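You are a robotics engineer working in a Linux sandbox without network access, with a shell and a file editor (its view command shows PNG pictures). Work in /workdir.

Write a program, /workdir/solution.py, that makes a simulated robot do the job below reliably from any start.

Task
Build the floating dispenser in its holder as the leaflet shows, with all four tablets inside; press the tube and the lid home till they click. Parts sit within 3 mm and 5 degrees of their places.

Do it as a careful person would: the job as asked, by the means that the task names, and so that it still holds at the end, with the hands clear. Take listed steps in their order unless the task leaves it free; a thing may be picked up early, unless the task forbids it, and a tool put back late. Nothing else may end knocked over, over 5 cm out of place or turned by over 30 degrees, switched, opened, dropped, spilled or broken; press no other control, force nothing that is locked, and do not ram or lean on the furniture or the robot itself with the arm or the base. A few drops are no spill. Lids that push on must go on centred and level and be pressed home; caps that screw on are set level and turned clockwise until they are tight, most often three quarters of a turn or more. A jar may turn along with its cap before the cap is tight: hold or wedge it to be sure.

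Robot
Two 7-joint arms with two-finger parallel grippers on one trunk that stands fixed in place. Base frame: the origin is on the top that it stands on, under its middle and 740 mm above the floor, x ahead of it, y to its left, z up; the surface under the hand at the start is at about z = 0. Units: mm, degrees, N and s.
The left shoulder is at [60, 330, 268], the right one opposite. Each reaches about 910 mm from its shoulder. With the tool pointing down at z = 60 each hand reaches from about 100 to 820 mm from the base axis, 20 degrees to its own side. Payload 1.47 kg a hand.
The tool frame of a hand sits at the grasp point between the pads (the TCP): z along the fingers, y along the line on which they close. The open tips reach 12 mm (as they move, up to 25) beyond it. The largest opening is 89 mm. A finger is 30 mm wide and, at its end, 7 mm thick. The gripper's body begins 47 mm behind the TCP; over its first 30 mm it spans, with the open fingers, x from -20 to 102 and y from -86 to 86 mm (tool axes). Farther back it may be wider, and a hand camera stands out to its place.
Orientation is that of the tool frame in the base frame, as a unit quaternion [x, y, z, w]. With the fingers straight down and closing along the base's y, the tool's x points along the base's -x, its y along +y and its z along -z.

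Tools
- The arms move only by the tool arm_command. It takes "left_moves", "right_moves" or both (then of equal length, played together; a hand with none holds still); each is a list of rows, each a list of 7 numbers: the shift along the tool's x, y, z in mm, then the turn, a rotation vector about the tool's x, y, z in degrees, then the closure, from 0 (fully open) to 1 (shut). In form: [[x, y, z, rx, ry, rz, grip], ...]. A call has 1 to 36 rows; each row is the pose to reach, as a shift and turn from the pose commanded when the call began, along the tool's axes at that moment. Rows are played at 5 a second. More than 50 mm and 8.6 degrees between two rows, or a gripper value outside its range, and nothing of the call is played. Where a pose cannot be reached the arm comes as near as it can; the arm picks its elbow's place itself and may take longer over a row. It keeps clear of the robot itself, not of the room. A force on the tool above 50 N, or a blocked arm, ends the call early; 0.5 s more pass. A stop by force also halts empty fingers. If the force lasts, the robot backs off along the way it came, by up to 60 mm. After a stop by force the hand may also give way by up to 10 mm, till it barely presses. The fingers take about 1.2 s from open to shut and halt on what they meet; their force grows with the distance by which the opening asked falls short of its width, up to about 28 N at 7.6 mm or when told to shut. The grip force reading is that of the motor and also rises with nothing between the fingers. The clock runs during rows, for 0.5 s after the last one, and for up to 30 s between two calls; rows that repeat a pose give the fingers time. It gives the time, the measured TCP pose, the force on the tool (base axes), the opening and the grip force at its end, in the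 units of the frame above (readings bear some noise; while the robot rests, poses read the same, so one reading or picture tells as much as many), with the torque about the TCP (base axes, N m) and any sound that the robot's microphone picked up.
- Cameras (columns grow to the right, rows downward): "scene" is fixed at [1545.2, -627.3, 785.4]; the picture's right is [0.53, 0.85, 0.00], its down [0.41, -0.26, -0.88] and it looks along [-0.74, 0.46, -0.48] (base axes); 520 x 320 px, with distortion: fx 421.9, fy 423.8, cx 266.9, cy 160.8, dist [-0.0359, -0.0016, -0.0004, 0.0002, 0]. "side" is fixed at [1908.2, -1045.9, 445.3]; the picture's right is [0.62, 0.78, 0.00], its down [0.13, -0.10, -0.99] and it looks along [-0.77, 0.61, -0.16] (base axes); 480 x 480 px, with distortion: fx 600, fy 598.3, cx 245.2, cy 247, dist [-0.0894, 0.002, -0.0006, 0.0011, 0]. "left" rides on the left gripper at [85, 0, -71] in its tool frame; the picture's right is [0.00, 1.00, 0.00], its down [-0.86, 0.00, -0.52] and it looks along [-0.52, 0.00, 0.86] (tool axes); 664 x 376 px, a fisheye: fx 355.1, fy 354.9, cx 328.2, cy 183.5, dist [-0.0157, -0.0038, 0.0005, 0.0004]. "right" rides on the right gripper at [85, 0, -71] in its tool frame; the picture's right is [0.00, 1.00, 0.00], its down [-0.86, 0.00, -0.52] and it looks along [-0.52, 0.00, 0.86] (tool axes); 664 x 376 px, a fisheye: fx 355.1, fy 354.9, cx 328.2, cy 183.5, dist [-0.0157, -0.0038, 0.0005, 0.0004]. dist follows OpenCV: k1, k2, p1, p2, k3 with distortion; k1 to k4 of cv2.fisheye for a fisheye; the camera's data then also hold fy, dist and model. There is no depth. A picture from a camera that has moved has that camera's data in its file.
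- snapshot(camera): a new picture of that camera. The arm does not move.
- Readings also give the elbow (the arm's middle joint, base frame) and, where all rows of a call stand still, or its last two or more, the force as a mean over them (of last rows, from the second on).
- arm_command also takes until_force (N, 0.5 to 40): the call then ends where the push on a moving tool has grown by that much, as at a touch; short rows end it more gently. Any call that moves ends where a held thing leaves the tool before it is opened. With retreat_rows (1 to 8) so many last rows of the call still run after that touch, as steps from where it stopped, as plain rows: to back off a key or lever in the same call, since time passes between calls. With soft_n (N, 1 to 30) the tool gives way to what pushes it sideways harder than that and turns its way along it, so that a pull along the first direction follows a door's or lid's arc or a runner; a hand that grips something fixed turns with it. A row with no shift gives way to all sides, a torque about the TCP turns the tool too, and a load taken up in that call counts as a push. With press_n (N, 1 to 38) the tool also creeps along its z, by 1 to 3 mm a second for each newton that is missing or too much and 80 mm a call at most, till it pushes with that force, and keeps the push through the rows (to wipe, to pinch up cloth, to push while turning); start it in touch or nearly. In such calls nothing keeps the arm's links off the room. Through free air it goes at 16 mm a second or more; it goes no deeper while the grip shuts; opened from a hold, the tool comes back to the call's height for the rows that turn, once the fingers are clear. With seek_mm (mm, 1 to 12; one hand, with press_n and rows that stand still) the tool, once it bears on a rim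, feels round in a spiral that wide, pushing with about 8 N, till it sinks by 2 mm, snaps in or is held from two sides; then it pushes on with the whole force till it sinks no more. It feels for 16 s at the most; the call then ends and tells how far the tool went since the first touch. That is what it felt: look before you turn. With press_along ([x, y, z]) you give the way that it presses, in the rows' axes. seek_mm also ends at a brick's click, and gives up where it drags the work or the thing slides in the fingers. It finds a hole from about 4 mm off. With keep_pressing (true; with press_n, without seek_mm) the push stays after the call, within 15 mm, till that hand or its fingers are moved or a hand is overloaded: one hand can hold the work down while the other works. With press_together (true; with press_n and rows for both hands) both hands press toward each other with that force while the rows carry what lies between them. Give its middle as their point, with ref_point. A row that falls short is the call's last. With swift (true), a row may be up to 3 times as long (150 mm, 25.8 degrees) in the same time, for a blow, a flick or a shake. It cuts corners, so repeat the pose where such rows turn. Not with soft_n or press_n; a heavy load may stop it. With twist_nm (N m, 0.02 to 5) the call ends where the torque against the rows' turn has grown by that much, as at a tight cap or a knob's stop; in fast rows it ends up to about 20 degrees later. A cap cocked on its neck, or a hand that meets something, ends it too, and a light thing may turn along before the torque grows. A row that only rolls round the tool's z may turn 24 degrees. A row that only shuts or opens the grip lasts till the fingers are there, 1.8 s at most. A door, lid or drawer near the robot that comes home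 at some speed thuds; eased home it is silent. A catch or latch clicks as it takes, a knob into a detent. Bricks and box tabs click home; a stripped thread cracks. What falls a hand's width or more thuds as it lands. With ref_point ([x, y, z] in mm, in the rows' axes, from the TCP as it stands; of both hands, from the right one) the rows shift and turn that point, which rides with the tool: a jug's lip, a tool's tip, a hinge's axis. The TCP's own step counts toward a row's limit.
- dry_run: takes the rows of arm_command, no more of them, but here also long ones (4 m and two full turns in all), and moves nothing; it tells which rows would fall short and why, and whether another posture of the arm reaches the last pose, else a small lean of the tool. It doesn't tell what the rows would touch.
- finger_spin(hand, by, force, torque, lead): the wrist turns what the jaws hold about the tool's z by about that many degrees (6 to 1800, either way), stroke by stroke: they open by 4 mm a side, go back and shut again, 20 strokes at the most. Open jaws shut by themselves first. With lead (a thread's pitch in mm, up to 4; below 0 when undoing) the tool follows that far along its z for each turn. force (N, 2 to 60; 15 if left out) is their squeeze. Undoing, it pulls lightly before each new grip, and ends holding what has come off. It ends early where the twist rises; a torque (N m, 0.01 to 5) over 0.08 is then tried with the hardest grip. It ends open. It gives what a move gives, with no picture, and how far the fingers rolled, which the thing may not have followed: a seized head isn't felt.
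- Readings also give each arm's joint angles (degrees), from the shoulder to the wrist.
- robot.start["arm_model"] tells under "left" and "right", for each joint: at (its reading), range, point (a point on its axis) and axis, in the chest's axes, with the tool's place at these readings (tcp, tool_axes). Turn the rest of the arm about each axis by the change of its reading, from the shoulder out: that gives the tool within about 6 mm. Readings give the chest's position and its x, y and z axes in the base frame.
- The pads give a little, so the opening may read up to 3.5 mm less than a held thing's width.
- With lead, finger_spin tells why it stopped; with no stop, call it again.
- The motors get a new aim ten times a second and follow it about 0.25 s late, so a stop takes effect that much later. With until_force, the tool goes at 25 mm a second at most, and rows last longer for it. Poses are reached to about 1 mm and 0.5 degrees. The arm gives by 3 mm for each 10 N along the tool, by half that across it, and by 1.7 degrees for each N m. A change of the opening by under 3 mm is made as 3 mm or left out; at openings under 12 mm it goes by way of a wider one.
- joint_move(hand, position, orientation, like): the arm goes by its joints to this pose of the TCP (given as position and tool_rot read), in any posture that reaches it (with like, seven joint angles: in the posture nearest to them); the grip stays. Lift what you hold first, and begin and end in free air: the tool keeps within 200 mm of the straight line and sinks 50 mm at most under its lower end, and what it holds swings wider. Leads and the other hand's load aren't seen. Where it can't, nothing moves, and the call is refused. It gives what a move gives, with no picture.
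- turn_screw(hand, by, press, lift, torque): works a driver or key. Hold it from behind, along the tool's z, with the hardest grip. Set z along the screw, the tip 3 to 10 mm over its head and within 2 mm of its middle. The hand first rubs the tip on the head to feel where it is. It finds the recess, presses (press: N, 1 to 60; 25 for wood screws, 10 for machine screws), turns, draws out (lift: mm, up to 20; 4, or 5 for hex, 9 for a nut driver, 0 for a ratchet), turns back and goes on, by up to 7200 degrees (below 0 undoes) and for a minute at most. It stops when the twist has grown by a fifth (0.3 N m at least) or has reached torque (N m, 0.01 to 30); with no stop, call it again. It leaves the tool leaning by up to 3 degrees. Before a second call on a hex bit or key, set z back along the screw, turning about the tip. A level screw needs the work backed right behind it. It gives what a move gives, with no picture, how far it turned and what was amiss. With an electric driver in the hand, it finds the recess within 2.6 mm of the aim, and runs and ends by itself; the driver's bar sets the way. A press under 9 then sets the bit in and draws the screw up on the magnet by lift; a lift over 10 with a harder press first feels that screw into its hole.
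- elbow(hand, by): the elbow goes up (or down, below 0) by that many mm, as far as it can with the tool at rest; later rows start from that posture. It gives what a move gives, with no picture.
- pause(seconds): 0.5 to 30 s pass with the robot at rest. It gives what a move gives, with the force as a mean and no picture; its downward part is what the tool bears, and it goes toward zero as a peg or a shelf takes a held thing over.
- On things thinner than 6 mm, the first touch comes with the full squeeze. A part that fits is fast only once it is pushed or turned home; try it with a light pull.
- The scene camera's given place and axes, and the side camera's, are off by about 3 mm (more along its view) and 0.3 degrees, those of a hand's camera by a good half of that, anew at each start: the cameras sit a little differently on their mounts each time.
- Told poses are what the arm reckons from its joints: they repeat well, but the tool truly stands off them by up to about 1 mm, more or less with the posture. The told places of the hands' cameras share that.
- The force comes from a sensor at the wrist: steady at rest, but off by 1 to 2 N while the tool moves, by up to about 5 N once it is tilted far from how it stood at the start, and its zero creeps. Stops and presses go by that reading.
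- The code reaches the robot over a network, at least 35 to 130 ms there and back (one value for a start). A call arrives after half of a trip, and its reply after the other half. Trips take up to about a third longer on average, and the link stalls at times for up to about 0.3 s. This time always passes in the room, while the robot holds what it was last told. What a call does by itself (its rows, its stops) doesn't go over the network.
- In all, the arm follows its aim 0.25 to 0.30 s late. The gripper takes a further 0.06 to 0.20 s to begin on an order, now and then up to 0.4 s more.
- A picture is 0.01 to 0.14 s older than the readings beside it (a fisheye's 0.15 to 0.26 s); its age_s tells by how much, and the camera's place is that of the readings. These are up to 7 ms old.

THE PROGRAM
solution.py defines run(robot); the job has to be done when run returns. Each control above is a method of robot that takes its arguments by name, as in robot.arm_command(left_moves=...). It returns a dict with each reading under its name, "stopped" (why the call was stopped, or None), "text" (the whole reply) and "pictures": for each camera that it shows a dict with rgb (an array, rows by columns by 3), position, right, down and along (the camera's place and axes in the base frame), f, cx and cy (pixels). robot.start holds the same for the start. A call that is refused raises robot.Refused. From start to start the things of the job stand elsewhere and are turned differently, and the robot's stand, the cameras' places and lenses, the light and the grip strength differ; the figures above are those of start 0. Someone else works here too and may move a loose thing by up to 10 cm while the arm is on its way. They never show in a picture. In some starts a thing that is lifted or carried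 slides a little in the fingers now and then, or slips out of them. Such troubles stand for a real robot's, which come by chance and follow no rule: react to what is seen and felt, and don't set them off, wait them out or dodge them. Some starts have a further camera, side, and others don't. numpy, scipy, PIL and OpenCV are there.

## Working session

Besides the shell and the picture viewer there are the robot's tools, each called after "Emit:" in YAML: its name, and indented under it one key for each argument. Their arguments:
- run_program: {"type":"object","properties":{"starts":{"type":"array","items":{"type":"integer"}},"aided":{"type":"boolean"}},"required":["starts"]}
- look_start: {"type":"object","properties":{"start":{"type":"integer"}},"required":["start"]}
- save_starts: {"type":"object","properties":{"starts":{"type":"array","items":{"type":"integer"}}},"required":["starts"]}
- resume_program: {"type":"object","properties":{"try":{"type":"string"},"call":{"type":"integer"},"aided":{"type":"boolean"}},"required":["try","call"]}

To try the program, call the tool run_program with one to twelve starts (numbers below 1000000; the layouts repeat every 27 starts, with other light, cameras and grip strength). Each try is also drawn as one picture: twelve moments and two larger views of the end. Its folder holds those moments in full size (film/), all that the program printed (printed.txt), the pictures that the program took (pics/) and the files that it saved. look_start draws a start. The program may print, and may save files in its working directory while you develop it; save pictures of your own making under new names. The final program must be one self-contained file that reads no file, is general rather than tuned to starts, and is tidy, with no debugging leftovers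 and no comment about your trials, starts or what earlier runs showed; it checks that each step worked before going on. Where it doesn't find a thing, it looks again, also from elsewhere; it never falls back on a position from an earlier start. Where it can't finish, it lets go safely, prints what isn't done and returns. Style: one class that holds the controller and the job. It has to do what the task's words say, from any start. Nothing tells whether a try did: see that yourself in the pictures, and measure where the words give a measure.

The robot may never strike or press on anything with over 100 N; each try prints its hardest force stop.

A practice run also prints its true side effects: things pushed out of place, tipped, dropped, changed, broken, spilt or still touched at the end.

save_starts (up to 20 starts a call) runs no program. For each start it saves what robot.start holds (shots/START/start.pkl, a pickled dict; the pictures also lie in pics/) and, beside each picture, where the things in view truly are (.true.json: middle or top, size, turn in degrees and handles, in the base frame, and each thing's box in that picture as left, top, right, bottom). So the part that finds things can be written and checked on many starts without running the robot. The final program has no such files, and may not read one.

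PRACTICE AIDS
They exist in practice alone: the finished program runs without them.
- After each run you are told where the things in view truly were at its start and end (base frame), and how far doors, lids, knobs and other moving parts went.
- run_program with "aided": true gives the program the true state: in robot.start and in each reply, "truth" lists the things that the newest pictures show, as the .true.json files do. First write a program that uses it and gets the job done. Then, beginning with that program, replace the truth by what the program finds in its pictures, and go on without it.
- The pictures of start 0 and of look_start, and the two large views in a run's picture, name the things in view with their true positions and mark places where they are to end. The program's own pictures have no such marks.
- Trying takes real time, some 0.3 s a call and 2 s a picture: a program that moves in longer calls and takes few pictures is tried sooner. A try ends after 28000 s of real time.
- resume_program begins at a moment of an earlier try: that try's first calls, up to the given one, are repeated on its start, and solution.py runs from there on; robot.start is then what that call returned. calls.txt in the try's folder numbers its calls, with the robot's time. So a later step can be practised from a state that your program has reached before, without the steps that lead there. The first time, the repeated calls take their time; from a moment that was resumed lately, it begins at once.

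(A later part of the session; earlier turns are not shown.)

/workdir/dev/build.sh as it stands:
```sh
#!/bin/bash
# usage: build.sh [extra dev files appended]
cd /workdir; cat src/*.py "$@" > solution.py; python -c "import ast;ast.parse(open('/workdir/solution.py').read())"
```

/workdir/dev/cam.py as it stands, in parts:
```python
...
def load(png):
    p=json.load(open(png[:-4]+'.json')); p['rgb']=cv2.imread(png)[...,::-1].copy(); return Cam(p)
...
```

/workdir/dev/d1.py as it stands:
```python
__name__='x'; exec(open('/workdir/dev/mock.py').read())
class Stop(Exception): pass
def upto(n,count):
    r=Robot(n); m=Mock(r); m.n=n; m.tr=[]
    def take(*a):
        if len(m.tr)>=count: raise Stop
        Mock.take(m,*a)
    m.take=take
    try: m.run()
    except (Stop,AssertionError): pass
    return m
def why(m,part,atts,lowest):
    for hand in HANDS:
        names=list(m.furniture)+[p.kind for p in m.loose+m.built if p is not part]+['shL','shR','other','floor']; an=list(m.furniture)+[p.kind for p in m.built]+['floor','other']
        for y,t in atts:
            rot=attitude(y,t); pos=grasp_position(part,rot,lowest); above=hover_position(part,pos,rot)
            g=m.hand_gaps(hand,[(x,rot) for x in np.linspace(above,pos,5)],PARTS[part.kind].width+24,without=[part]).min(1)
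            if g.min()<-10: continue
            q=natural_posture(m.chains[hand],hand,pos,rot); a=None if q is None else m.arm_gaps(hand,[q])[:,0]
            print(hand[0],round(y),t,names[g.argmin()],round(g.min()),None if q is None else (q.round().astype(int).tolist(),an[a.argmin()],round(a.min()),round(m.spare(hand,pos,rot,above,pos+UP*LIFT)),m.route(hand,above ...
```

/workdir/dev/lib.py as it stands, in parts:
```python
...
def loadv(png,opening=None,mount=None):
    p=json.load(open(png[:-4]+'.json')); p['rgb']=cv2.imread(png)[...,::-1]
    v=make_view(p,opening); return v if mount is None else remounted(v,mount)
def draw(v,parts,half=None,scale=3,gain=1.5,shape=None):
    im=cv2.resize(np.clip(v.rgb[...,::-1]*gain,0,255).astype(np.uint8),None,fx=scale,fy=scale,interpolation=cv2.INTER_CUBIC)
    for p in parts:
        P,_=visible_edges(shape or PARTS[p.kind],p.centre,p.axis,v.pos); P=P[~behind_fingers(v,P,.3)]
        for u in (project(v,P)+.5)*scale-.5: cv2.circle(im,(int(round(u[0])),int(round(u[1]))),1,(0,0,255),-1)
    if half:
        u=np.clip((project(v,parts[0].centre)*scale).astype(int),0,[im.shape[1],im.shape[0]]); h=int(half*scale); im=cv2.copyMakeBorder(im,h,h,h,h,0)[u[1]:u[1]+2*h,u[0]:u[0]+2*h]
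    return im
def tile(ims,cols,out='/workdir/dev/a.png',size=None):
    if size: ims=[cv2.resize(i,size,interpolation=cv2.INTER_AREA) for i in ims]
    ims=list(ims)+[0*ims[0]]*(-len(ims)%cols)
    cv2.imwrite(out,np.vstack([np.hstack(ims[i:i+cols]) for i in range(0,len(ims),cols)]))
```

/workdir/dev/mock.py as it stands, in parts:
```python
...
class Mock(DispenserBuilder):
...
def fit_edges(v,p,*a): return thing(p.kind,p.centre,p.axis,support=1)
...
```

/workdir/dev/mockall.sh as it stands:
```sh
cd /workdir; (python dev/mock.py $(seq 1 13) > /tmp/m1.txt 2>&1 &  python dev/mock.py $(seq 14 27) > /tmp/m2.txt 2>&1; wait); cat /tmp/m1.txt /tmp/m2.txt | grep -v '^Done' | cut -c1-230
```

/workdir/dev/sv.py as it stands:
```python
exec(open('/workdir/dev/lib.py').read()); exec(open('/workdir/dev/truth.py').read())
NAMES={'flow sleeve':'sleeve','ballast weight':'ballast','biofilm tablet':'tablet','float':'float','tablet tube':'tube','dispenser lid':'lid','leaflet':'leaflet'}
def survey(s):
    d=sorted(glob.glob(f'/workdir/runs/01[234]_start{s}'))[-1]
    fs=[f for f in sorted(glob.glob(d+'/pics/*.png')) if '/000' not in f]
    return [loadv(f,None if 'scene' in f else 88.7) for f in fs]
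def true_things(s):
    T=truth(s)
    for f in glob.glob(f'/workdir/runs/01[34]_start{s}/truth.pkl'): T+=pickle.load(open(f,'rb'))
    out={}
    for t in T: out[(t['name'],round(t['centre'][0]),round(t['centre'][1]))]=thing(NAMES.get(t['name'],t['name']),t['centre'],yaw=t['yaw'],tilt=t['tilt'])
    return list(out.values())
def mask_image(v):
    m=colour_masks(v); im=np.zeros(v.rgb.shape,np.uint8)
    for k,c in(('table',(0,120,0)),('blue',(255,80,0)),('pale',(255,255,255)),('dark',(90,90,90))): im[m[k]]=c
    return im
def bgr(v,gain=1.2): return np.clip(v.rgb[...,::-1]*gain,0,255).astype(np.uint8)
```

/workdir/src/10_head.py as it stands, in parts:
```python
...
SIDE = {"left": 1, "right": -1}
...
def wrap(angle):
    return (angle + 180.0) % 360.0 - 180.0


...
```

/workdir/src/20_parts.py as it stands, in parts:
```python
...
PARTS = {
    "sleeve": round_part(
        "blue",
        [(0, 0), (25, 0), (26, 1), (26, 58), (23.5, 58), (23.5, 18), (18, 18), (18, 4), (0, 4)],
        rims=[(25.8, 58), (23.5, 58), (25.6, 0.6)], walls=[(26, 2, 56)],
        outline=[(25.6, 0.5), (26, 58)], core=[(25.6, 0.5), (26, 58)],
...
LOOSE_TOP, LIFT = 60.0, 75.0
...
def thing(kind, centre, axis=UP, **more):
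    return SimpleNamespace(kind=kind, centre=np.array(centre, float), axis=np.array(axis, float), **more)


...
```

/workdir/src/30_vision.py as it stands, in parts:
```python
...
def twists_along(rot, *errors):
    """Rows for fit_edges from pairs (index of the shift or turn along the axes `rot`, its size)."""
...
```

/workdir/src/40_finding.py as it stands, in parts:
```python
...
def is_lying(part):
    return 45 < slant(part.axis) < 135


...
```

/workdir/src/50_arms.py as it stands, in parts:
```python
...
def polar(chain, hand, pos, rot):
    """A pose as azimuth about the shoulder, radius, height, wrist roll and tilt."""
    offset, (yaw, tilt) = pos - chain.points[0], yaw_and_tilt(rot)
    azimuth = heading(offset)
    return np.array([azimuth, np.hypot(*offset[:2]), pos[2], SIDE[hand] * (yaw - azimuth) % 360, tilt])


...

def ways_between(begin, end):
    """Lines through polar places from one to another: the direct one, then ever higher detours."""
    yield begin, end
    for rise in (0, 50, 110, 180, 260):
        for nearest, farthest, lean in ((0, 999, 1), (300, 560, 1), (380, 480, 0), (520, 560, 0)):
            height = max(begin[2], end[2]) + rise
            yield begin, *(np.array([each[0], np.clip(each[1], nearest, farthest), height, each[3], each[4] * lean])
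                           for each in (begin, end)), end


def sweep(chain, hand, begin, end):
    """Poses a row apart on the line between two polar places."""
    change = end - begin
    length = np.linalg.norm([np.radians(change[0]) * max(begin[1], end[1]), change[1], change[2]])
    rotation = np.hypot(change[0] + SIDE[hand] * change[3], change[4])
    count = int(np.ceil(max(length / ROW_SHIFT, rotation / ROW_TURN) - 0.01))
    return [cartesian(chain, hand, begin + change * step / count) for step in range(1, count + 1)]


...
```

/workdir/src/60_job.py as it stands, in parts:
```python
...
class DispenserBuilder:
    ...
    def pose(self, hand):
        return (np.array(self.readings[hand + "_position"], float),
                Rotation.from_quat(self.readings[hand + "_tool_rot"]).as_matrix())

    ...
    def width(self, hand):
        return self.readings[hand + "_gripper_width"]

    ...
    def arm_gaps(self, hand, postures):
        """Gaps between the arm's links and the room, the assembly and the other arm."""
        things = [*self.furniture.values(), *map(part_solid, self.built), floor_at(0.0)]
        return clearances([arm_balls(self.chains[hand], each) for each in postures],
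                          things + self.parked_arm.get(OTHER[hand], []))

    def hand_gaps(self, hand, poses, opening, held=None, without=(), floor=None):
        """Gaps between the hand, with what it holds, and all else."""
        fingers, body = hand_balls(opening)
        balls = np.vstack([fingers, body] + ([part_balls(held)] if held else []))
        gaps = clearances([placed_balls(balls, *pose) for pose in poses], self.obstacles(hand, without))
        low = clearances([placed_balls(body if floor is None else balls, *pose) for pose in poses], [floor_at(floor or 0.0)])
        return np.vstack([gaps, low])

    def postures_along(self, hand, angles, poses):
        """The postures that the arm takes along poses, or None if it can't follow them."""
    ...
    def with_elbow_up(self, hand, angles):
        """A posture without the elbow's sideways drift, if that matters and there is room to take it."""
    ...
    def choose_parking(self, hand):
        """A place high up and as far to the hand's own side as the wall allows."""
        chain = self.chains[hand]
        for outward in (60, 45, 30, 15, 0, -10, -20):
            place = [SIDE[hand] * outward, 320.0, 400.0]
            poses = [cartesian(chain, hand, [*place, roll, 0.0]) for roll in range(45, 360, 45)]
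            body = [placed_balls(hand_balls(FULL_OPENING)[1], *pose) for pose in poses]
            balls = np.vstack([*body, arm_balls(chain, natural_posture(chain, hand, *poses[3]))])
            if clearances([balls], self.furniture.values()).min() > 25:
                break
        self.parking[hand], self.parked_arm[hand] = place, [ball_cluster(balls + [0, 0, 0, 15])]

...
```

```bash
cd /workdir; cat > /tmp/d.py <<'E'
exec(open('/workdir/dev/d1.py').read())
from collections import Counter
def route(s,hand,pos,rot):
    r=DispenserBuilder.route(s,hand,pos,rot)
    if r is None:
        s.nf+=1
        chain,angles=s.chains[hand],s.angles(hand); b,e=polar(chain,hand,*s.pose(hand)),polar(chain,hand,pos,rot); b[3]=angles[6]+180+wrap(b[3]-angles[6]-180)
        names=list(s.furniture)+[p.kind for p in s.loose+s.built]+['shL','shR','other','floor']; an=list(s.furniture)+[p.kind for p in s.built]+['floor','other']
        bad=lambda g,n,room:[n[i] for i in range(len(g)) if g[i].min()<=min(g[i,0]-2,g[i,-1]-2,room)]
        C=Counter()
        for corners in ways_between(b,e):
            legs=[l for l in (sweep(chain,hand,*p) for p in zip(corners,corners[1:])) if l]
            x=bad(s.hand_gaps(hand,sum(legs,[s.pose(hand)]),max(s.width(hand),s.opening[hand]),s.held,floor=LOOSE_TOP),names,20)
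            if x: C['h:'+','.join(x)]+=1; continue
            P=[angles]
            for i,l in enumerate(legs):
                m=s.postures_along(hand,s.with_elbow_up(hand,P[-1]),l)
                if m is None: C[f'ik{i}/{len(legs)}']+=1; break
                P+=m
            else: g=s.arm_gaps(hand,P); C['a:'+','.join(bad(g,an,8))+f' end{g[:,-1].min()>5} {P[-1][5]>0}']+=1
        if s.nf in(1,4,9): print('  ',s.tr[-1],hand,s.held and s.held.kind,b.round(),e.round(),angles.round(),dict(C))
        if s.nf>=9: raise Stop
    return r
Mock.route=route; Mock.nf=0
for n in(3,12,13,24,25,26): print(n); upto(n,99)
E
python /tmp/d.py | cut -c1-330
```

```text
3
   tubR right tube [ 82. 484. 117. 175.   0.] [ 72. 578. 168.  92. -85.] [ 80.  11.   2. 123.  -1.  46.  -4.] {'h:floor': 1, 'h:other,floor': 3, 'h:shL,other,floor': 1, 'h:other': 12, 'h:shL,other': 4}
   tubR right tube [ 82. 484. 117. 175.   0.] [ 46. 269. 168. 306. -85.] [ 80.  11.   2. 123.  -1.  46.  -4.] {'h:floor': 1, 'h:other,floor': 3, 'h:sleeve,shL,other,floor': 1, 'h:other': 12, 'h:shL,other': 4}
   tubR right tube [ 82. 484. 117. 175.   0.] [ 48. 659. 168. 148. -85.] [ 80.  11.   2. 123.  -1.  46.  -4.] {'h:floor': 1, 'h:other,floor': 2, 'h:sleeve,other,floor': 1, 'h:shL,other,floor': 1, 'h:other': 12, 'h:shL,other': 4}
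12
   floR left None [ 60. 320. 400. 302.   0.] [-78. 470. 105. 298.   0.] [-60. -28.  -0. 115.   0.  93. 122.] {'h:tube,float': 1, 'h:other': 20}
   floR left None [ 60. 320. 400. 302.   0.] [-78. 470. 105. 208.   0.] [-60. -28.  -0. 115.   0.  93. 122.] {'h:tube,float': 1, 'h:other': 20}
   floR left None [ 60. 320. 400. 302.   0.] [-78. 470. 105. 288.   0.] [-60. -28.  -0. 115.   0.  93. 122.] {'h:tube,float': 1, 'h:other': 20}
13
   floR left None [ 60. 320. 400. 178.   0.] [-81. 462. 105. 181.   0.] [-60. -29.  -0. 115.  -0.  93.  -2.] {'h:tube,float': 1, 'h:other': 20}
   floR left None [ 60. 320. 400. 178.   0.] [-81. 462. 105. 161.   0.] [-60. -29.  -0. 115.  -0.  93.  -2.] {'h:tube,float': 1, 'h:other': 19, 'h:shR,other': 1}
   floR left None [ 60. 320. 400. 178.   0.] [-81. 462. 105. 221.   0.] [-60. -29.  -0. 115.  -0.  93.  -2.] {'h:tube,float': 1, 'h:other': 20}
24
   floR left None [ 60. 320. 400. 238.   0.] [-77. 494. 105. 227.   0.] [-60. -29.  -0. 115.   0.  93.  58.] {'h:tube,float': 1, 'h:other': 20}
   floR left None [ 60. 320. 400. 238.   0.] [-77. 494. 105. 197.   0.] [-60. -29.  -0. 115.   0.  93.  58.] {'h:tube,float': 1, 'h:other': 20}
   floR left None [ 60. 320. 400. 238.   0.] [-77. 494. 105. 147.   0.] [-60. -29.  -0. 115.   0.  93.  58.] {'h:tube,float': 1, 'h:other': 20}
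25
   tubR left None [ 60. 320. 400. 227.  -0.] [-79. 545. 105. 229.   0.] [-60. -29.  -0. 115.  -0.  93.  47.] {'h:tube': 1, 'h:other': 20}
   tubR left None [ 60. 320. 400. 227.  -0.] [-79. 545. 105. 209.   0.] [-60. -29.  -0. 115.  -0.  93.  47.] {'h:tube': 1, 'h:other': 20}
   tubR left None [ 60. 320. 400. 227.  -0.] [-79. 545. 105. 269.   0.] [-60. -29.  -0. 115.  -0.  93.  47.] {'h:tube': 1, 'h:other': 20}
26
   tubL right None [-60. 320. 400. 163.   0.] [ 89. 458. 105. 159.   0.] [-60. -29.  -0. 115.  -0.  93. -17.] {'h:tube': 1, 'h:other': 15, 'h:shL,other': 5}
   tubL right None [-60. 320. 400. 163.   0.] [ 89. 458. 105. 179.   0.] [-60. -29.  -0. 115.  -0.  93. -17.] {'h:tube': 1, 'h:other': 15, 'h:shL,other': 5}
   tubL right None [-60. 320. 400. 163.   0.] [ 89. 458. 105. 119.   0.] [-60. -29.  -0. 115.  -0.  93. -17.] {'h:tube': 1, 'h:other': 20}
```

```bash
cd /workdir; python - <<'E'
p='src/50_arms.py'; s=open(p).read()
a=s.index('def ways_between'); b=s.index('def sweep')
s=s[:a]+'''def ways_between(begin, end):
    """Lines through polar places from one to another: the direct one, then ever wider detours."""
    yield begin, end
    top = max(begin[2], end[2])
    for height in (top, top + 50, 240, top + 110, 310, top + 200):
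        for widest, nearest, farthest, lean in ((180, 0, 999, 1), (180, 300, 560, 1), (50, 400, 520, 1),
                                                (50, 380, 480, 0), (180, 520, 560, 0)):
            yield begin, *(np.array([np.clip(each[0], -widest, widest), np.clip(each[1], nearest, farthest), height,
                                     each[3], each[4] * lean]) for each in (begin, end)), end


'''+s[b:]
open(p,'w').write(s)
p='src/60_job.py'; s=open(p).read()
s=s.replace("for outward in (60, 45, 30, 15, 0, -10, -20):\n            place = [SIDE[hand] * outward, 320.0, 400.0]","for outward, radius in ((40, 390), (25, 390), (10, 390), (0, 360), (-10, 320), (-20, 320)):\n            place = [SIDE[hand] * outward, radius, 380.0]")
open(p,'w').write(s)
E
bash dev/mockall.sh; cat > /tmp/d.py <<'E'
exec(open('/workdir/dev/sv.py').read())
ims=[]
for s in range(0,27):
    for c in('side',):
        f=f'/workdir/shots/{s}/pics/000_{c}.png'
        if os.path.exists(f): ims.append(bgr(loadv(f),1.1))
print(len(ims)); tile(ims[:12],4,size=(400,330))
E
python /tmp/d.py
```

```text
1 8s clock 368 calls 194 jm 32 sleR balL tubL-40 tubL tabL tabL tabL tabL+14 tabL lidL floL lidR
2 6s clock 379 calls 195 jm 34 sleR balR tubL-40 tubL tabL tabL tabL tabR lidR+14 floL lidR
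3 5s clock 308 calls 164 jm 26 sleR balR tubR tubR tabR tabR tabR tabR floL lidL
4 9s clock 411 calls 216 jm 36 sleR+14 sleR balR+14 balR tubL+30 tubL tabL tabL tabL tabR lidR floL lidL
5 4s clock 319 calls 173 jm 26 sleR balR tubR-20 tubR tabR tabR tabR tabR floL lidL
6 7s clock 360 calls 188 jm 34 sleR balR tubR+20 tubR tabR tabR tabR tabR+42 tabR floR lidL
7 5s clock 349 calls 186 jm 29 sleR balR tubR+20 tubR tabR tabR tabL tabR+14 tabR floR lidL
8 7s clock 367 calls 192 jm 34 sleR balR tubR+10 tubL tabL tabL tabL tabR floR+28 floL lidL
9 8s clock 419 calls 213 jm 32 sleR balR tubL+10 tubL tabL tabR tabL+14 tabL tabR+28 tabR lidL-28 floR lidR
10 7s clock 393 calls 204 jm 35 sleR balR tubL-30 tubL tabL tabL tabL tabR+28 tabR lidR-42 floR lidR
11 4s clock 335 calls 180 jm 34 sleR balR tubR-40 tubR tabR tabR tabR tabL floL lidL
12 5s clock 384 calls 196 jm 38 sleR balR tubL+30 tubL tabL tabL tabR tabL floR lidL
13 6s clock 373 calls 196 jm 36 sleR balR tubR-30 tubR tabR tabR tabL tabL floL+42 floR lidL
14 6s clock 360 calls 187 jm 29 sleL balL tubL+20 tubL tabL tabL tabL tabR-42 tabR floR lidR
15 5s clock 341 calls 176 jm 31 sleR balL tubL tubL tabL tabL tabR tabL floL lidL
16 5s clock 378 calls 198 jm 27 sleL balL-28 balL tubL-20 tubL+20 tubL tabL tabL tabL tabL floR lidR
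17 4s clock 307 calls 168 jm 24 sleR balR tubL-40 tubR tabR tabR tabR tabR floR lidR
18 6s clock 370 calls 192 jm 33 sleR balL tubL-50 tubL tabL tabL tabR tabL lidL-28 floR lidR
19 4s clock 308 calls 167 jm 24 sleR balR tubR-50 tubR tabR tabR tabR tabR floR lidL
20 5s clock 337 calls 174 jm 29 sleL balR tubL+30 tubL tabL tabL tabL tabR floR lidR
21 5s clock 334 calls 174 jm 29 sleR balR tubR+30 tubL tabL tabL tabL tabR floL lidL
22 4s clock 319 calls 171 jm 29 sleR balL tubL-20 tubL tabL tabL tabL tabR floR lidR
23 6s clock 356 calls 183 jm 29 sleR+14 sleR balR tubL+40 tubL tabL tabL tabL tabR floL lidL
24 4s clock 327 calls 175 jm 32 sleR balR tubR-20 tubR tabR tabR tabR tabR floR lidL
25 7s clock 382 calls 201 jm 40 sleR balR tubR tubR tabR tabR tabR tabL floL lidR-42 lidR
26 6s clock 368 calls 192 jm 34 sleR balR tubL+20 tubL-50 tubL tabL tabL tabL tabR floL lidL
27 8s clock 347 calls 185 jm 25 sleR balR tubR-30 tubR tabR tabL tabL tabL+28 tabR floR lidR
27
```

View /workdir/dev/a.png

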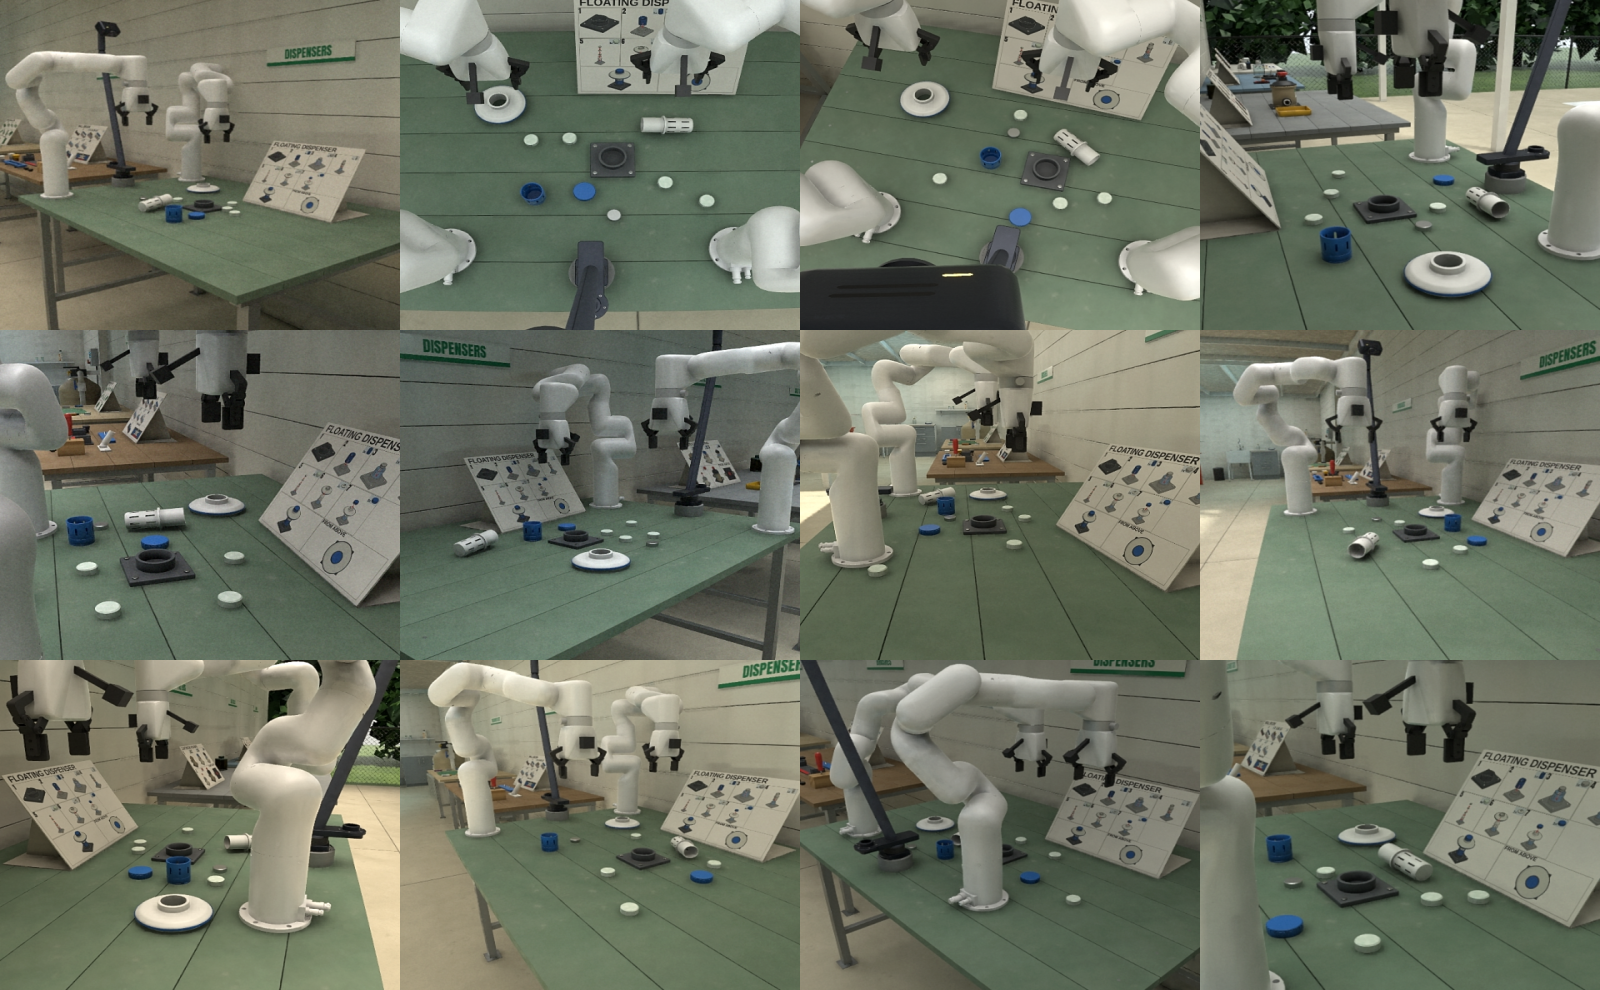

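```bash
cd /workdir; bash dev/build.sh
```

```text
(no output)
```

Emit:
run_program:
  starts: [1]

```text
start 1: the program crashed; ended at 62 s after 35 calls; force stops 0; side effects: none; picture: runs/016_start1/film.png
truly, at the start (base frame, mm): flow sleeve middle [218.0, 137.0, 29.0], turned 70.0 degrees; ballast weight middle [161.0, -51.0, 7.0], turned -75.0 degrees; biofilm tablet middle [395.0, 154.0, 8.0], turned 99.0 degrees; biofilm tablet middle [257.0, -175.0, 8.0], turned 176.0 degrees; biofilm tablet middle [200.0, -272.0, 8.0], turned -127.0 degrees; biofilm tablet middle [400.0, 57.0, 8.0], turned -58.0 degrees; float middle [521.0, 242.0, 19.0], turned 170.0 degrees; tablet tube middle [435.0, -187.0, 27.0], turned -89.0 degrees; dispenser lid middle [230.0, 19.0, 9.0], turned -20.0 degrees; leaflet middle [654.0, -173.0, 133.0], turned -91.0 degrees
truly, at the end (base frame, mm): flow sleeve middle [218.0, 137.0, 29.0], turned 70.0 degrees; ballast weight middle [161.0, -51.0, 7.0], turned -75.0 degrees; biofilm tablet middle [395.0, 154.0, 8.0], turned 99.0 degrees; biofilm tablet middle [257.0, -175.0, 8.0], turned 176.0 degrees; biofilm tablet middle [200.0, -272.0, 8.0], turned -127.0 degrees; biofilm tablet middle [400.0, 57.0, 8.0], turned -58.0 degrees; float middle [521.0, 242.0, 19.0], turned 170.0 degrees; tablet tube middle [435.0, -187.0, 27.0], turned -89.0 degrees; dispenser lid middle [230.0, 19.0, 9.0], turned -20.0 degrees
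Traceback (most recent call last):
  File "solution.py", line 1598, in run
    DispenserBuilder(robot).run()
    ~~~~~~~~~~~~~~~~~~~~~~~~~~~^^
  File "solution.py", line 1576, in run
    self.build_in(self.fetch(BUILD_ORDER[count]))
                  ~~~~~~~~~~^^^^^^^^^^^^^^^^^^^^
  File "solution.py", line 1463, in fetch
    self.take(hand, part, rot, PARTS[kind].grip, kind)
    ~~~~~~~~~^^^^^^^^^^^^^^^^^^^^^^^^^^^^^^^^^^^^^^^^^
  File "solution.py", line 1404, in take
    seen = self.locate(hand, part)
  File "solution.py", line 1246, in locate
    errors = [(0, 4.0), (1, 4.0)] + [(5, 4.0)] * is_lying(each)
                                    ~~~~~~~~~~~^~~~~~~~~~~~~~~~
TypeError: can't multiply sequence by non-int of type 'numpy.bool'
```

```bash
cd /workdir; sed -i 's/return 45 < slant(part.axis) < 135/return bool(45 < slant(part.axis) < 135)/' src/40_finding.py; cat runs/016_start1/log.txt; bash dev/build.sh
```

```text
   8.2 s  holder at [325. -50.], 9 parts in sight
```

Emit:
run_program:
  starts: [1]

```text
start 1: the program ran to its end; ended at 450 s after 303 calls; force stops 0; side effects: none; picture: runs/017_start1/film.png
truly, at the start (base frame, mm): flow sleeve middle [218.0, 137.0, 29.0], turned 70.0 degrees; ballast weight middle [161.0, -51.0, 7.0], turned -75.0 degrees; biofilm tablet middle [395.0, 154.0, 8.0], turned 99.0 degrees; biofilm tablet middle [257.0, -175.0, 8.0], turned 176.0 degrees; biofilm tablet middle [200.0, -272.0, 8.0], turned -127.0 degrees; biofilm tablet middle [400.0, 57.0, 8.0], turned -58.0 degrees; float middle [521.0, 242.0, 19.0], turned 170.0 degrees; tablet tube middle [435.0, -187.0, 27.0], turned -89.0 degrees; dispenser lid middle [230.0, 19.0, 9.0], turned -20.0 degrees; leaflet middle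 [654.0, -173.0, 133.0], turned -91.0 degrees
truly, at the end (base frame, mm): flow sleeve middle [331.0, -50.0, 41.0], turned 54.0 degrees; ballast weight middle [330.0, -49.0, 23.0], turned -101.0 degrees; biofilm tablet middle [332.0, -49.0, 42.0], turned 97.0 degrees; biofilm tablet middle [331.0, -49.0, 74.0], turned -164.0 degrees; biofilm tablet middle [331.0, -49.0, 90.0], turned -120.0 degrees; biofilm tablet middle [330.0, -50.0, 58.0], turned -54.0 degrees; float middle [331.0, -50.0, 123.0], turned 125.0 degrees; tablet tube middle [331.0, -50.0, 93.0], turned -80.0 degrees; dispenser lid middle [331.0, -50.0, 151.0], turned 5.0 degrees
  63.5 s  setback: the sleeve is not where or as it was seen
 152.9 s  setback: the tube slipped out of the fingers
 296.4 s  setback: the arm fell short
 299.6 s  setback: the arm fell short
 301.8 s  setback: the arm fell short
 304.0 s  setback: the arm fell short
Done: the dispenser is built.
```

```bash
cd /workdir; cat runs/017_start1/log.txt | cut -c1-220
```

```text
   8.2 s  holder at [330. -50.], 9 parts in sight
  63.5 s  setback: the sleeve is not where or as it was seen
  66.5  . locate sleeve [280.81 157.32  29.  ] [281.23 157.44  29.  ] [0. 0. 1.] 0.88 0.8044784 True [] [0. 0. 0.]
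  72.4  . grip sleeve 52.1 26.5 [-0.63 -0.24  0.29]
  73.8  . held sleeve [ 0.61 -0.55 29.43] [ 0.16 -0.25 -0.17] -0.71 0.65 52.1
  76.2  . held sleeve [ 0.53 -0.72 29.34] [-0.09 -0.17 -0.09] -0.67 0.69 52.1
  80.0  . down sleeve [0.53 0.53 0.57] [-0.2 -0.1  0.7] True
  84.3  . inspect right sleeve [330.46 -49.07  41.  ] 1.0
  84.3 s  the sleeve is in
  85.9  . locate tablet [163.27 -51.14   8.  ] [164.17 -51.09   8.  ] [0. 0. 1.] 0.41 0.9448998 True [0.1  0.13 0.1  0.08] [0. 0. 0.]
  93.1  . grip ballast 33.4 27.1 [-0.07  0.19  0.18]
  94.5  . held ballast [-3.56  0.18 23.29] [-3.78  0.05  0.69] 0.05 0.98 33.4
  96.5  . held ballast [-3.41 -0.45 23.35] [ 0.14 -0.63  0.06] 0.23 0.94 33.4
  99.4  . down ballast [0.38 0.77 0.48] [-0.3 -0.3  0.6] True
 105.6  . inspect right sleeve [330.75 -49.66  41.  ] 1.0
 105.6 s  the ballast is in
 109.2  . locate tube [ 435.21 -187.42   27.3 ] [ 435.42 -186.64   27.3 ] [-0.03  1.    0.09] 0.83 0.949862 True [] [-0.01  0.37  0.03]
 113.5  . locate tube [ 435.18 -187.46   27.3 ] [ 435.46 -187.49   27.3 ] [-0.03  1.    0.09] 0.75 0.9512869 True [] [-0.02  0.55  0.05]
 120.8  . grip tube 44.5 25.7 [ 0.61 -0.37  0.25]
 122.2  . held tube [22.37 -0.34 33.83] [-1.66 -0.74  0.91] 45.22 0.69 44.5
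 130.2  . held tube [21.76 -0.09 34.25] [-0.61  0.25  0.42] 44.6 0.77 44.1
 142.5  . locate tube [ 450.19 -226.29   62.5 ] [ 449.28 -226.03   62.5 ] [0. 0. 1.] 0.83 0.9574158 True [0. 0. 0.] [ 0. -0.  1.]
 149.8  . grip tube 44.5 26.7 [0.22 0.23 0.01]
 151.2  . held tube [-1.88  0.04 39.61] [-1.88 -0.21  2.71] 0.56 0.53 44.5
 152.9 s  setback: the tube slipped out of the fingers
 161.5  . locate tube [ 425.93 -167.3    62.5 ] [ 425.68 -167.04   62.5 ] [0. 0. 1.] 0.83 0.91108894 True [] [0. 0. 0.]
 169.0  . grip tube 43.7 26.2 [-0.38  0.24 -0.19]
 170.6  . held tube [-1.39 -0.26 39.2 ] [-1.82 -0.11  2.5 ] 0.59 0.53 43.7
 173.5  . held tube [-0.6  -0.17 38.  ] [ 0.79  0.09 -1.21] -0.1 0.55 43.7
 181.9  . down tube [-0.01  0.56 -0.5 ] [-0.5 -0.4  1. ] True
 183.5  . press 16 [331.7 -48.6 130.2] [-3.4 -2.8 14.4] False
 185.1  . press 22 [331.6 -48.2 129. ] [-6.2 -4.9 20.9] True
 191.9  . inspect right tube [331.51 -48.8   93.  ] 0.99
 191.9 s  the tube is in
 194.9  . locate tablet [396.09 154.49   8.  ] [396.29 154.74   8.  ] [0. 0. 1.] 0.76 0.9584086 True [0.52 0.49 0.46 0.5  0.47] [0. 0. 0.]
 201.8  . grip tablet 36.1 26.5 [ 0.11 -0.04  0.14]
 203.2  . held tablet [ 0.41 -0.41 23.29] [ 0.6  -0.62 -0.11] 0.27 0.67 36.1
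 206.9  . held tablet [-0.37 -0.73 23.22] [-0.78 -0.32 -0.08] -0.06 0.72 36.1
 214.0  . down tablet [0.46 0.56 0.04] [-0.3 -0.2  0.9] True
 220.3  . inspect right tube [331.19 -49.07  93.  ] 0.98
 220.3 s  the tablet is in
 224.6  . locate tablet [400.84  57.63   8.  ] [400.7   57.96   8.  ] [0. 0. 1.] 0.77 0.95908046 True [0.5  0.52 0.5  0.51 0.48 0.46 0.48] [0. 0. 0.]
 231.8  . grip tablet 36.1 27.0 [-0.6  -0.16  0.74]
 233.2  . held tablet [ 0.74 -0.55 24.16] [ 0.6  -0.02  0.15] 0.12 0.71 36.1
 237.4  . held tablet [ 0.56 -0.55 24.25] [-0.18 -0.    0.09] 0.01 0.66 36.1
 244.6  . down tablet [0.37 0.17 0.14] [-0.5 -0.1  0.4] True
 250.6  . inspect right tube [331.63 -49.29  93.  ] 0.94
 250.6 s  the tablet is in
 264.2  . inspect left tube [330.23 -49.42  93.  ] 0.99
 269.3  . locate tablet [ 256.31 -175.68    8.  ] [ 256.27 -175.29    8.  ] [0. 0. 1.] 0.79 0.95905685 True [0.5  0.49 0.5  0.5  0.49 0.49 0.5  0.47] [0. 0. 0.]
 276.2  . grip tablet 36.1 27.3 [ 0.03 -0.21  0.24]
 277.6  . held tablet [-0.35  0.55 23.59] [-0.12  0.65  0.09] 0.5 0.71 36.1
 280.8  . held tablet [-0.44  0.6  23.39] [-0.09  0.05 -0.21] 0.37 0.68 36.1
 288.0  . down tablet [-0.64 -0.61 -0.16] [-0.1  0.8  1.4] True
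 293.3  . inspect left tube [330.39 -49.59  93.  ] 0.95
 293.3 s  the tablet is in
 296.4 s  setback: the arm fell short
 299.6 s  setback: the arm fell short
 301.8 s  setback: the arm fell short
 304.0 s  setback: the arm fell short
 308.0  . locate tablet [ 199.99 -271.3     8.  ] [ 199.33 -271.34    8.  ] [0. 0. 1.] 0.81 0.95749366 True [0.49 0.47 0.49 0.49 0.5  0.49 0.49 0.48 0.49 0.48] [0. 0. 0.]
 310.6  . locate tablet [ 200.31 -272.03    8.  ] [ 199.76 -271.51    8.  ] [0. 0. 1.] 0.85 0.9584714 True [0.5  0.49 0.47 0.49 0.49 0.5  0.49 0.49 0.48 0.49 0.48] [0. 0. 0.]
 317.7  . grip tablet 35.7 26.3 [ 0.27 -0.28  0.13]
 319.1  . held tablet [ 2.45  0.26 22.72] [-0.65  0.53  0.5 ] 14.43 0.67 35.7
 320.8  . held tablet [ 2.59  0.44 22.27] [ 0.14  0.18 -0.45] 14.64 0.7 35.7
 331.2  . locate tablet [ 224.87 -224.83    8.  ] [ 224.95 -224.55    8.  ] [0. 0. 1.] 0.8 0.9586065 True [0.5 1.  1.  1. ] [ 0. -0.  1.]
 338.3  . grip tablet 35.3 27.0 [ 0.15 -0.95 -0.06]
 339.9  . held tablet [-0.03  0.4  22.39] [ 0.52  1.11 -0.82] 1.32 0.59 35.3
 343.6  . held tablet [-0.91  0.7  23.12] [-0.88  0.29  0.73] 0.55 0.66 35.3
 346.8  . down tablet [ 0.12 -0.61 -0.16] [0.  0.5 1. ] True
 352.2  . inspect left tube [330.47 -49.73  93.  ] 1.0
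 352.2 s  the tablet is in
 356.9  . locate lid [229.37  18.39   8.5 ] [230.05  18.91   8.5 ] [0. 0. 1.] 0.67 0.89141893 True [] [0. 0. 0.]
 364.0  . grip lid 52.8 25.9 [-0.15 -0.01  0.02]
 365.4  . held lid [-0.48  0.29 17.6 ] [-0.63  0.28  0.9 ] -0.97 0.7 52.8
 368.0  . held lid [-0.07  0.05 17.45] [ 0.41 -0.25 -0.16] -0.82 0.75 52.8
 380.1  . locate float [520.98 243.89  19.  ] [520.98 242.87  19.  ] [0. 0. 1.] 0.63 0.93467784 True [] [0. 0. 0.]
 386.5  . grip float 55.1 26.4 [-0.28 -0.17  1.01]
 387.9  . held float [-1.22  0.41 31.06] [-1.34  0.26  0.36] -0.79 0.81 55.1
 393.4  . held float [-0.96  0.34 31.22] [ 0.25 -0.07  0.16] -0.51 0.76 55.1
 398.3  . down float [ 0.49 -0.3  -0.43] [-0.2  0.6  1. ] True
 405.2  . inspect left tube [330.64 -49.73  93.  ] 0.92
 405.2 s  the float is in
 419.4  . inspect right tube [331.37 -49.38  93.  ] 0.93
 424.6  . locate lid [251.33 150.19   8.5 ] [251.71 149.66   8.5 ] [0. 0. 1.] 0.65 0.9097707 True [0. 0. 0.] [-0.   -0.01  1.  ]
 431.6  . grip lid 52.4 25.9 [ 0.09 -0.16  0.02]
 433.1  . held lid [-0.82 -0.67 19.19] [-0.7  -0.72  0.49] -0.61 0.77 52.4
 436.6  . held lid [-0.58 -0.51 19.08] [ 0.24  0.16 -0.1 ] -0.4 0.75 52.4
 439.9  . down lid [0.41 0.54 0.01] [-1.1  0.4 -0.7] True
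 444.2  . inspect right lid [331.89 -49.59 151.  ] 1.0
 444.2 s  the lid is in
```

```bash
cd /workdir; ls -la --time-style=full-iso runs/017_start1 | awk '{print $7,$9}'; ls runs/017_start1/pics | grep png | tr '\n' ' '; sed -n 105,125p runs/017_start1/calls.txt | tr '\n' ';'
```

```text
 
20:36:22.748816494 .
20:24:59.620787680 ..
00:00:00.000000000 calls.txt
20:36:22.716816492 film
00:00:00.000000000 film.png
20:35:54.732815312 log.txt
20:35:54.713846033 pics
20:36:01.908815615 printed.txt
20:24:59.628011189 solution.py
000_left.png 000_right.png 000_scene.png 000_side.png 004_right.png 007_left.png 009_right.png 011_left.png 021_left.png 024_left.png 026_left.png 033_right.png 037_right.png 041_right.png 044_right.png 048_right.png 054_right.png 057_right.png 064_right.png 066_right.png 073_right.png 075_right.png 085_right.png 088_right.png 092_right.png 098_right.png 104_right.png 113_right.png 119_right.png 125_right.png 129_right.png 135_right.png 138_right.png 153_right.png 155_right.png 161_right.png 164_right.png 177_right.png 181_right.png 186_right.png 191_right.png 204_right.png 211_left.png 215_left.png 221_left.png 224_left.png 236_left.png 248_left.png 251_left.png 256_left.png 258_left.png 265_left.png 270_left.png 273_left.png 281_left.png 284_left.png 290_left.png 292_left.png 299_left.png 305_left.png 309_left.png 318_left.png 324_right.png 328_right.png 334_right.png 337_right.png 343_right.png 105 161.6 s snapshot;106 162.9 s arm_command;107 166.9 s arm_command;108 169.0 s arm_command;109 170.6 s arm_command;110 170.7 s snapshot;111 172.5 s arm_command;112 173.5 s joint_move;113 173.6 s snapshot;114 174.9 s arm_command;115 175.9 s arm_command;116 176.9 s arm_command;117 177.9 s arm_command;118 178.9 s arm_command;119 181.9 s arm_command;120 183.5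 s arm_command;121 185.1 s arm_command;122 187.6 s arm_command;123 189.4 s arm_command;124 190.8 s arm_command;125 191.9 s joint_move;
```

View /workdir/runs/017_start1/film.png

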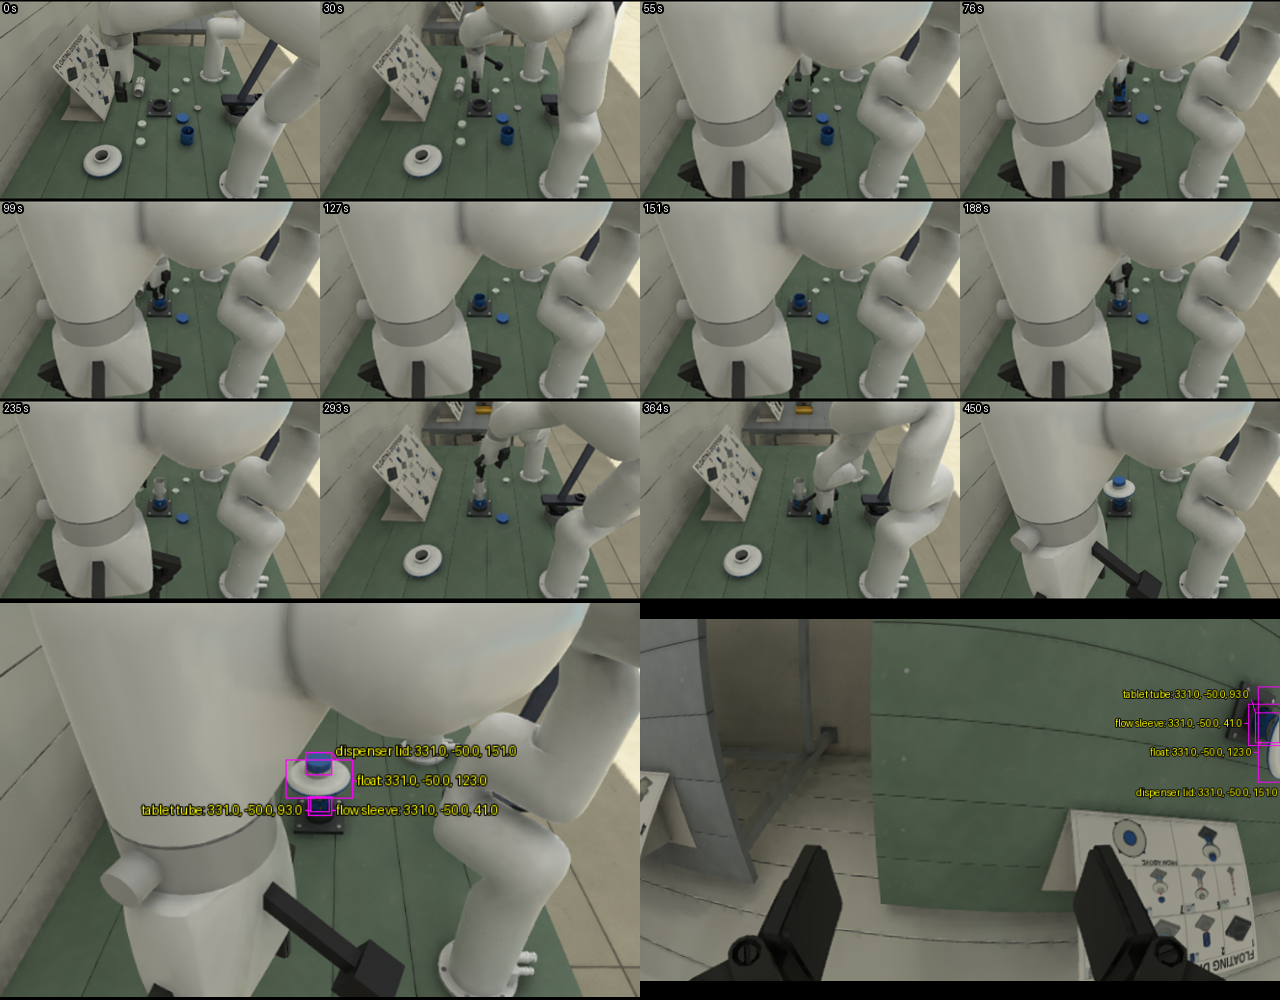

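```bash
cd /workdir; cat > /tmp/d.py <<'E'
exec(open('/workdir/dev/lib.py').read())
ims=[]
for f,z,k,c in (('057_right',70,None,0),('073_right',70,'ballast',23),('153_right',155,None,0),('177_right',155,'tablet',42),('204_right',155,'tablet',58),('211_left',155,'tablet',58),('236_left',155,'tablet',74),('281_left',155,'tablet',90)):
    v=loadv(f'runs/017_start1/pics/{f}.png',88.7); print(f,v.pos)
    ims.append(draw(v,[thing('tube' if z>100 else 'sleeve',[331,-49.5,z-(62 if z>100 else 29)]),][:0]+[thing('tablet',[331,-49.5,z-8])],half=66,scale=3,gain=1.6,shape=SimpleNamespace(**{**vars(PARTS['tablet']),'rims':np.array([[1,8.]]),'walls':[]})))
tile(ims,4)
E
python /tmp/d.py
```

```text
057_right [410.2 -72.  194.4]
073_right [243.9 -81.  174.2]
153_right [335.8 -52.  325.4]
177_right [337.7 -51.  325.3]
204_right [334.7 -54.3 324.9]
211_left [334.  -54.2 325.8]
236_left [334.8 -54.5 324.6]
281_left [334.4 -53.4 325.5]
```

View /workdir/dev/a.png

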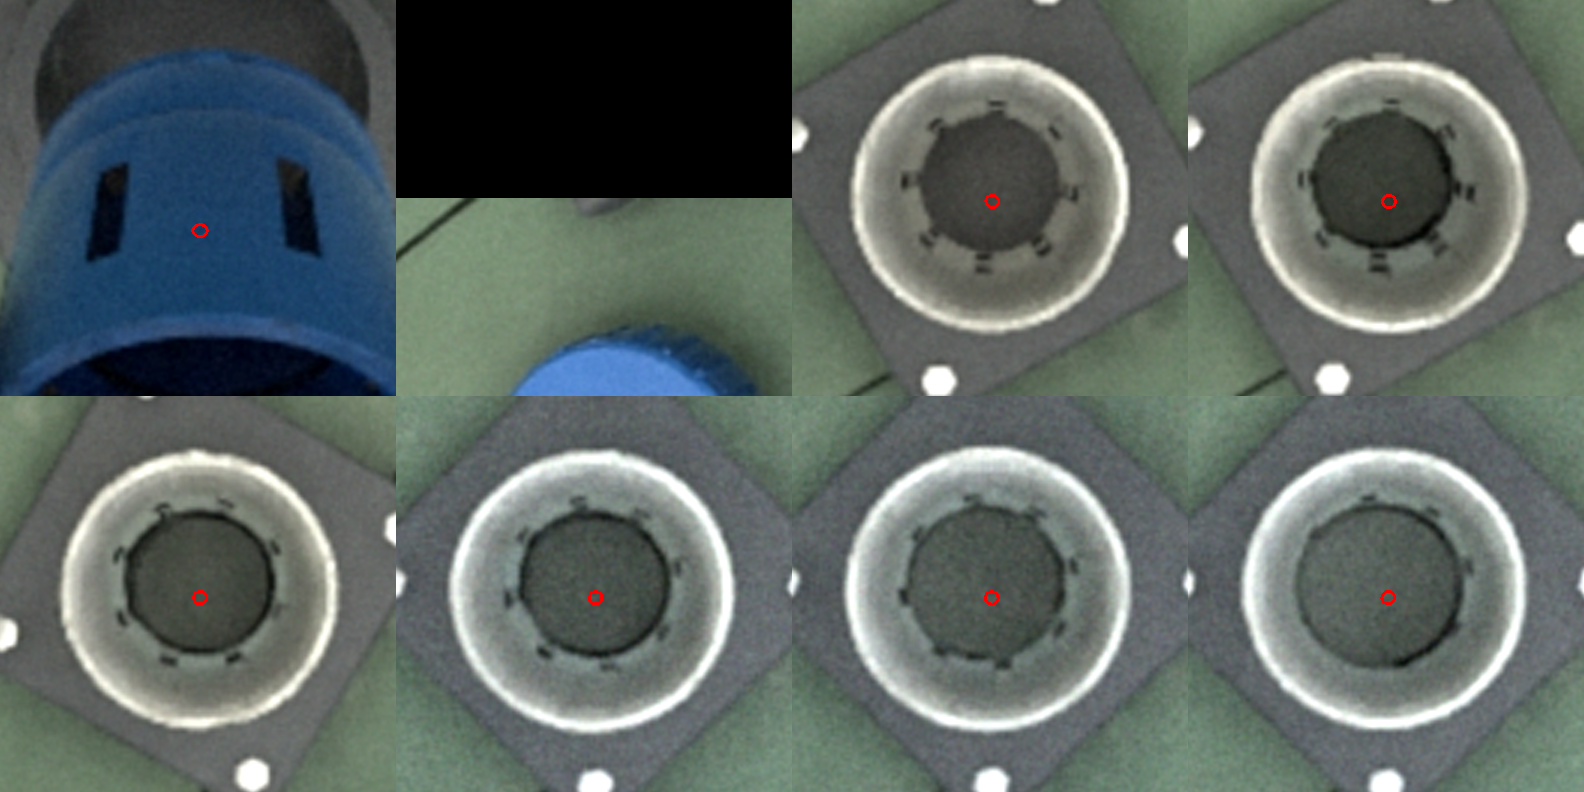

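```bash
cd /workdir; cat > /tmp/d.py <<'E'
exec(open('/workdir/dev/lib.py').read())
M={h:np.load(f'dev/mount1_{h}.npy')[5:] for h in('left','right')}
ims=[]
for f in('119_right','135_right','138_right'):
    v=loadv(f'runs/017_start1/pics/{f}.png',44,M['right']); R=v.tool_rot
    p=fit_edges([v],thing('tube',v.tool_pos+R[:,2]*37,-R[:,2]),twists_along(R,(0,3),(2,3),(4,5),(1,.7),(3,.5)),3)
    print(f,(p.centre-v.tool_pos)@R,np.degrees(p.axis@R)[:2],p.support)
    ims.append(draw(v,[p],gain=1.2,scale=3)[150:1128,650:1330])
tile(ims[::2],2)
E
python /tmp/d.py
```

```text
119_right [-0.63 -0.05 36.32] [-0.  -0.2] 0.5739910313901345
135_right [-0.17  0.07 36.09] [-0.05 -0.37] 0.5625
138_right [-0.52  0.12 37.17] [ 0.03 -0.47] 0.5770925110132159
```

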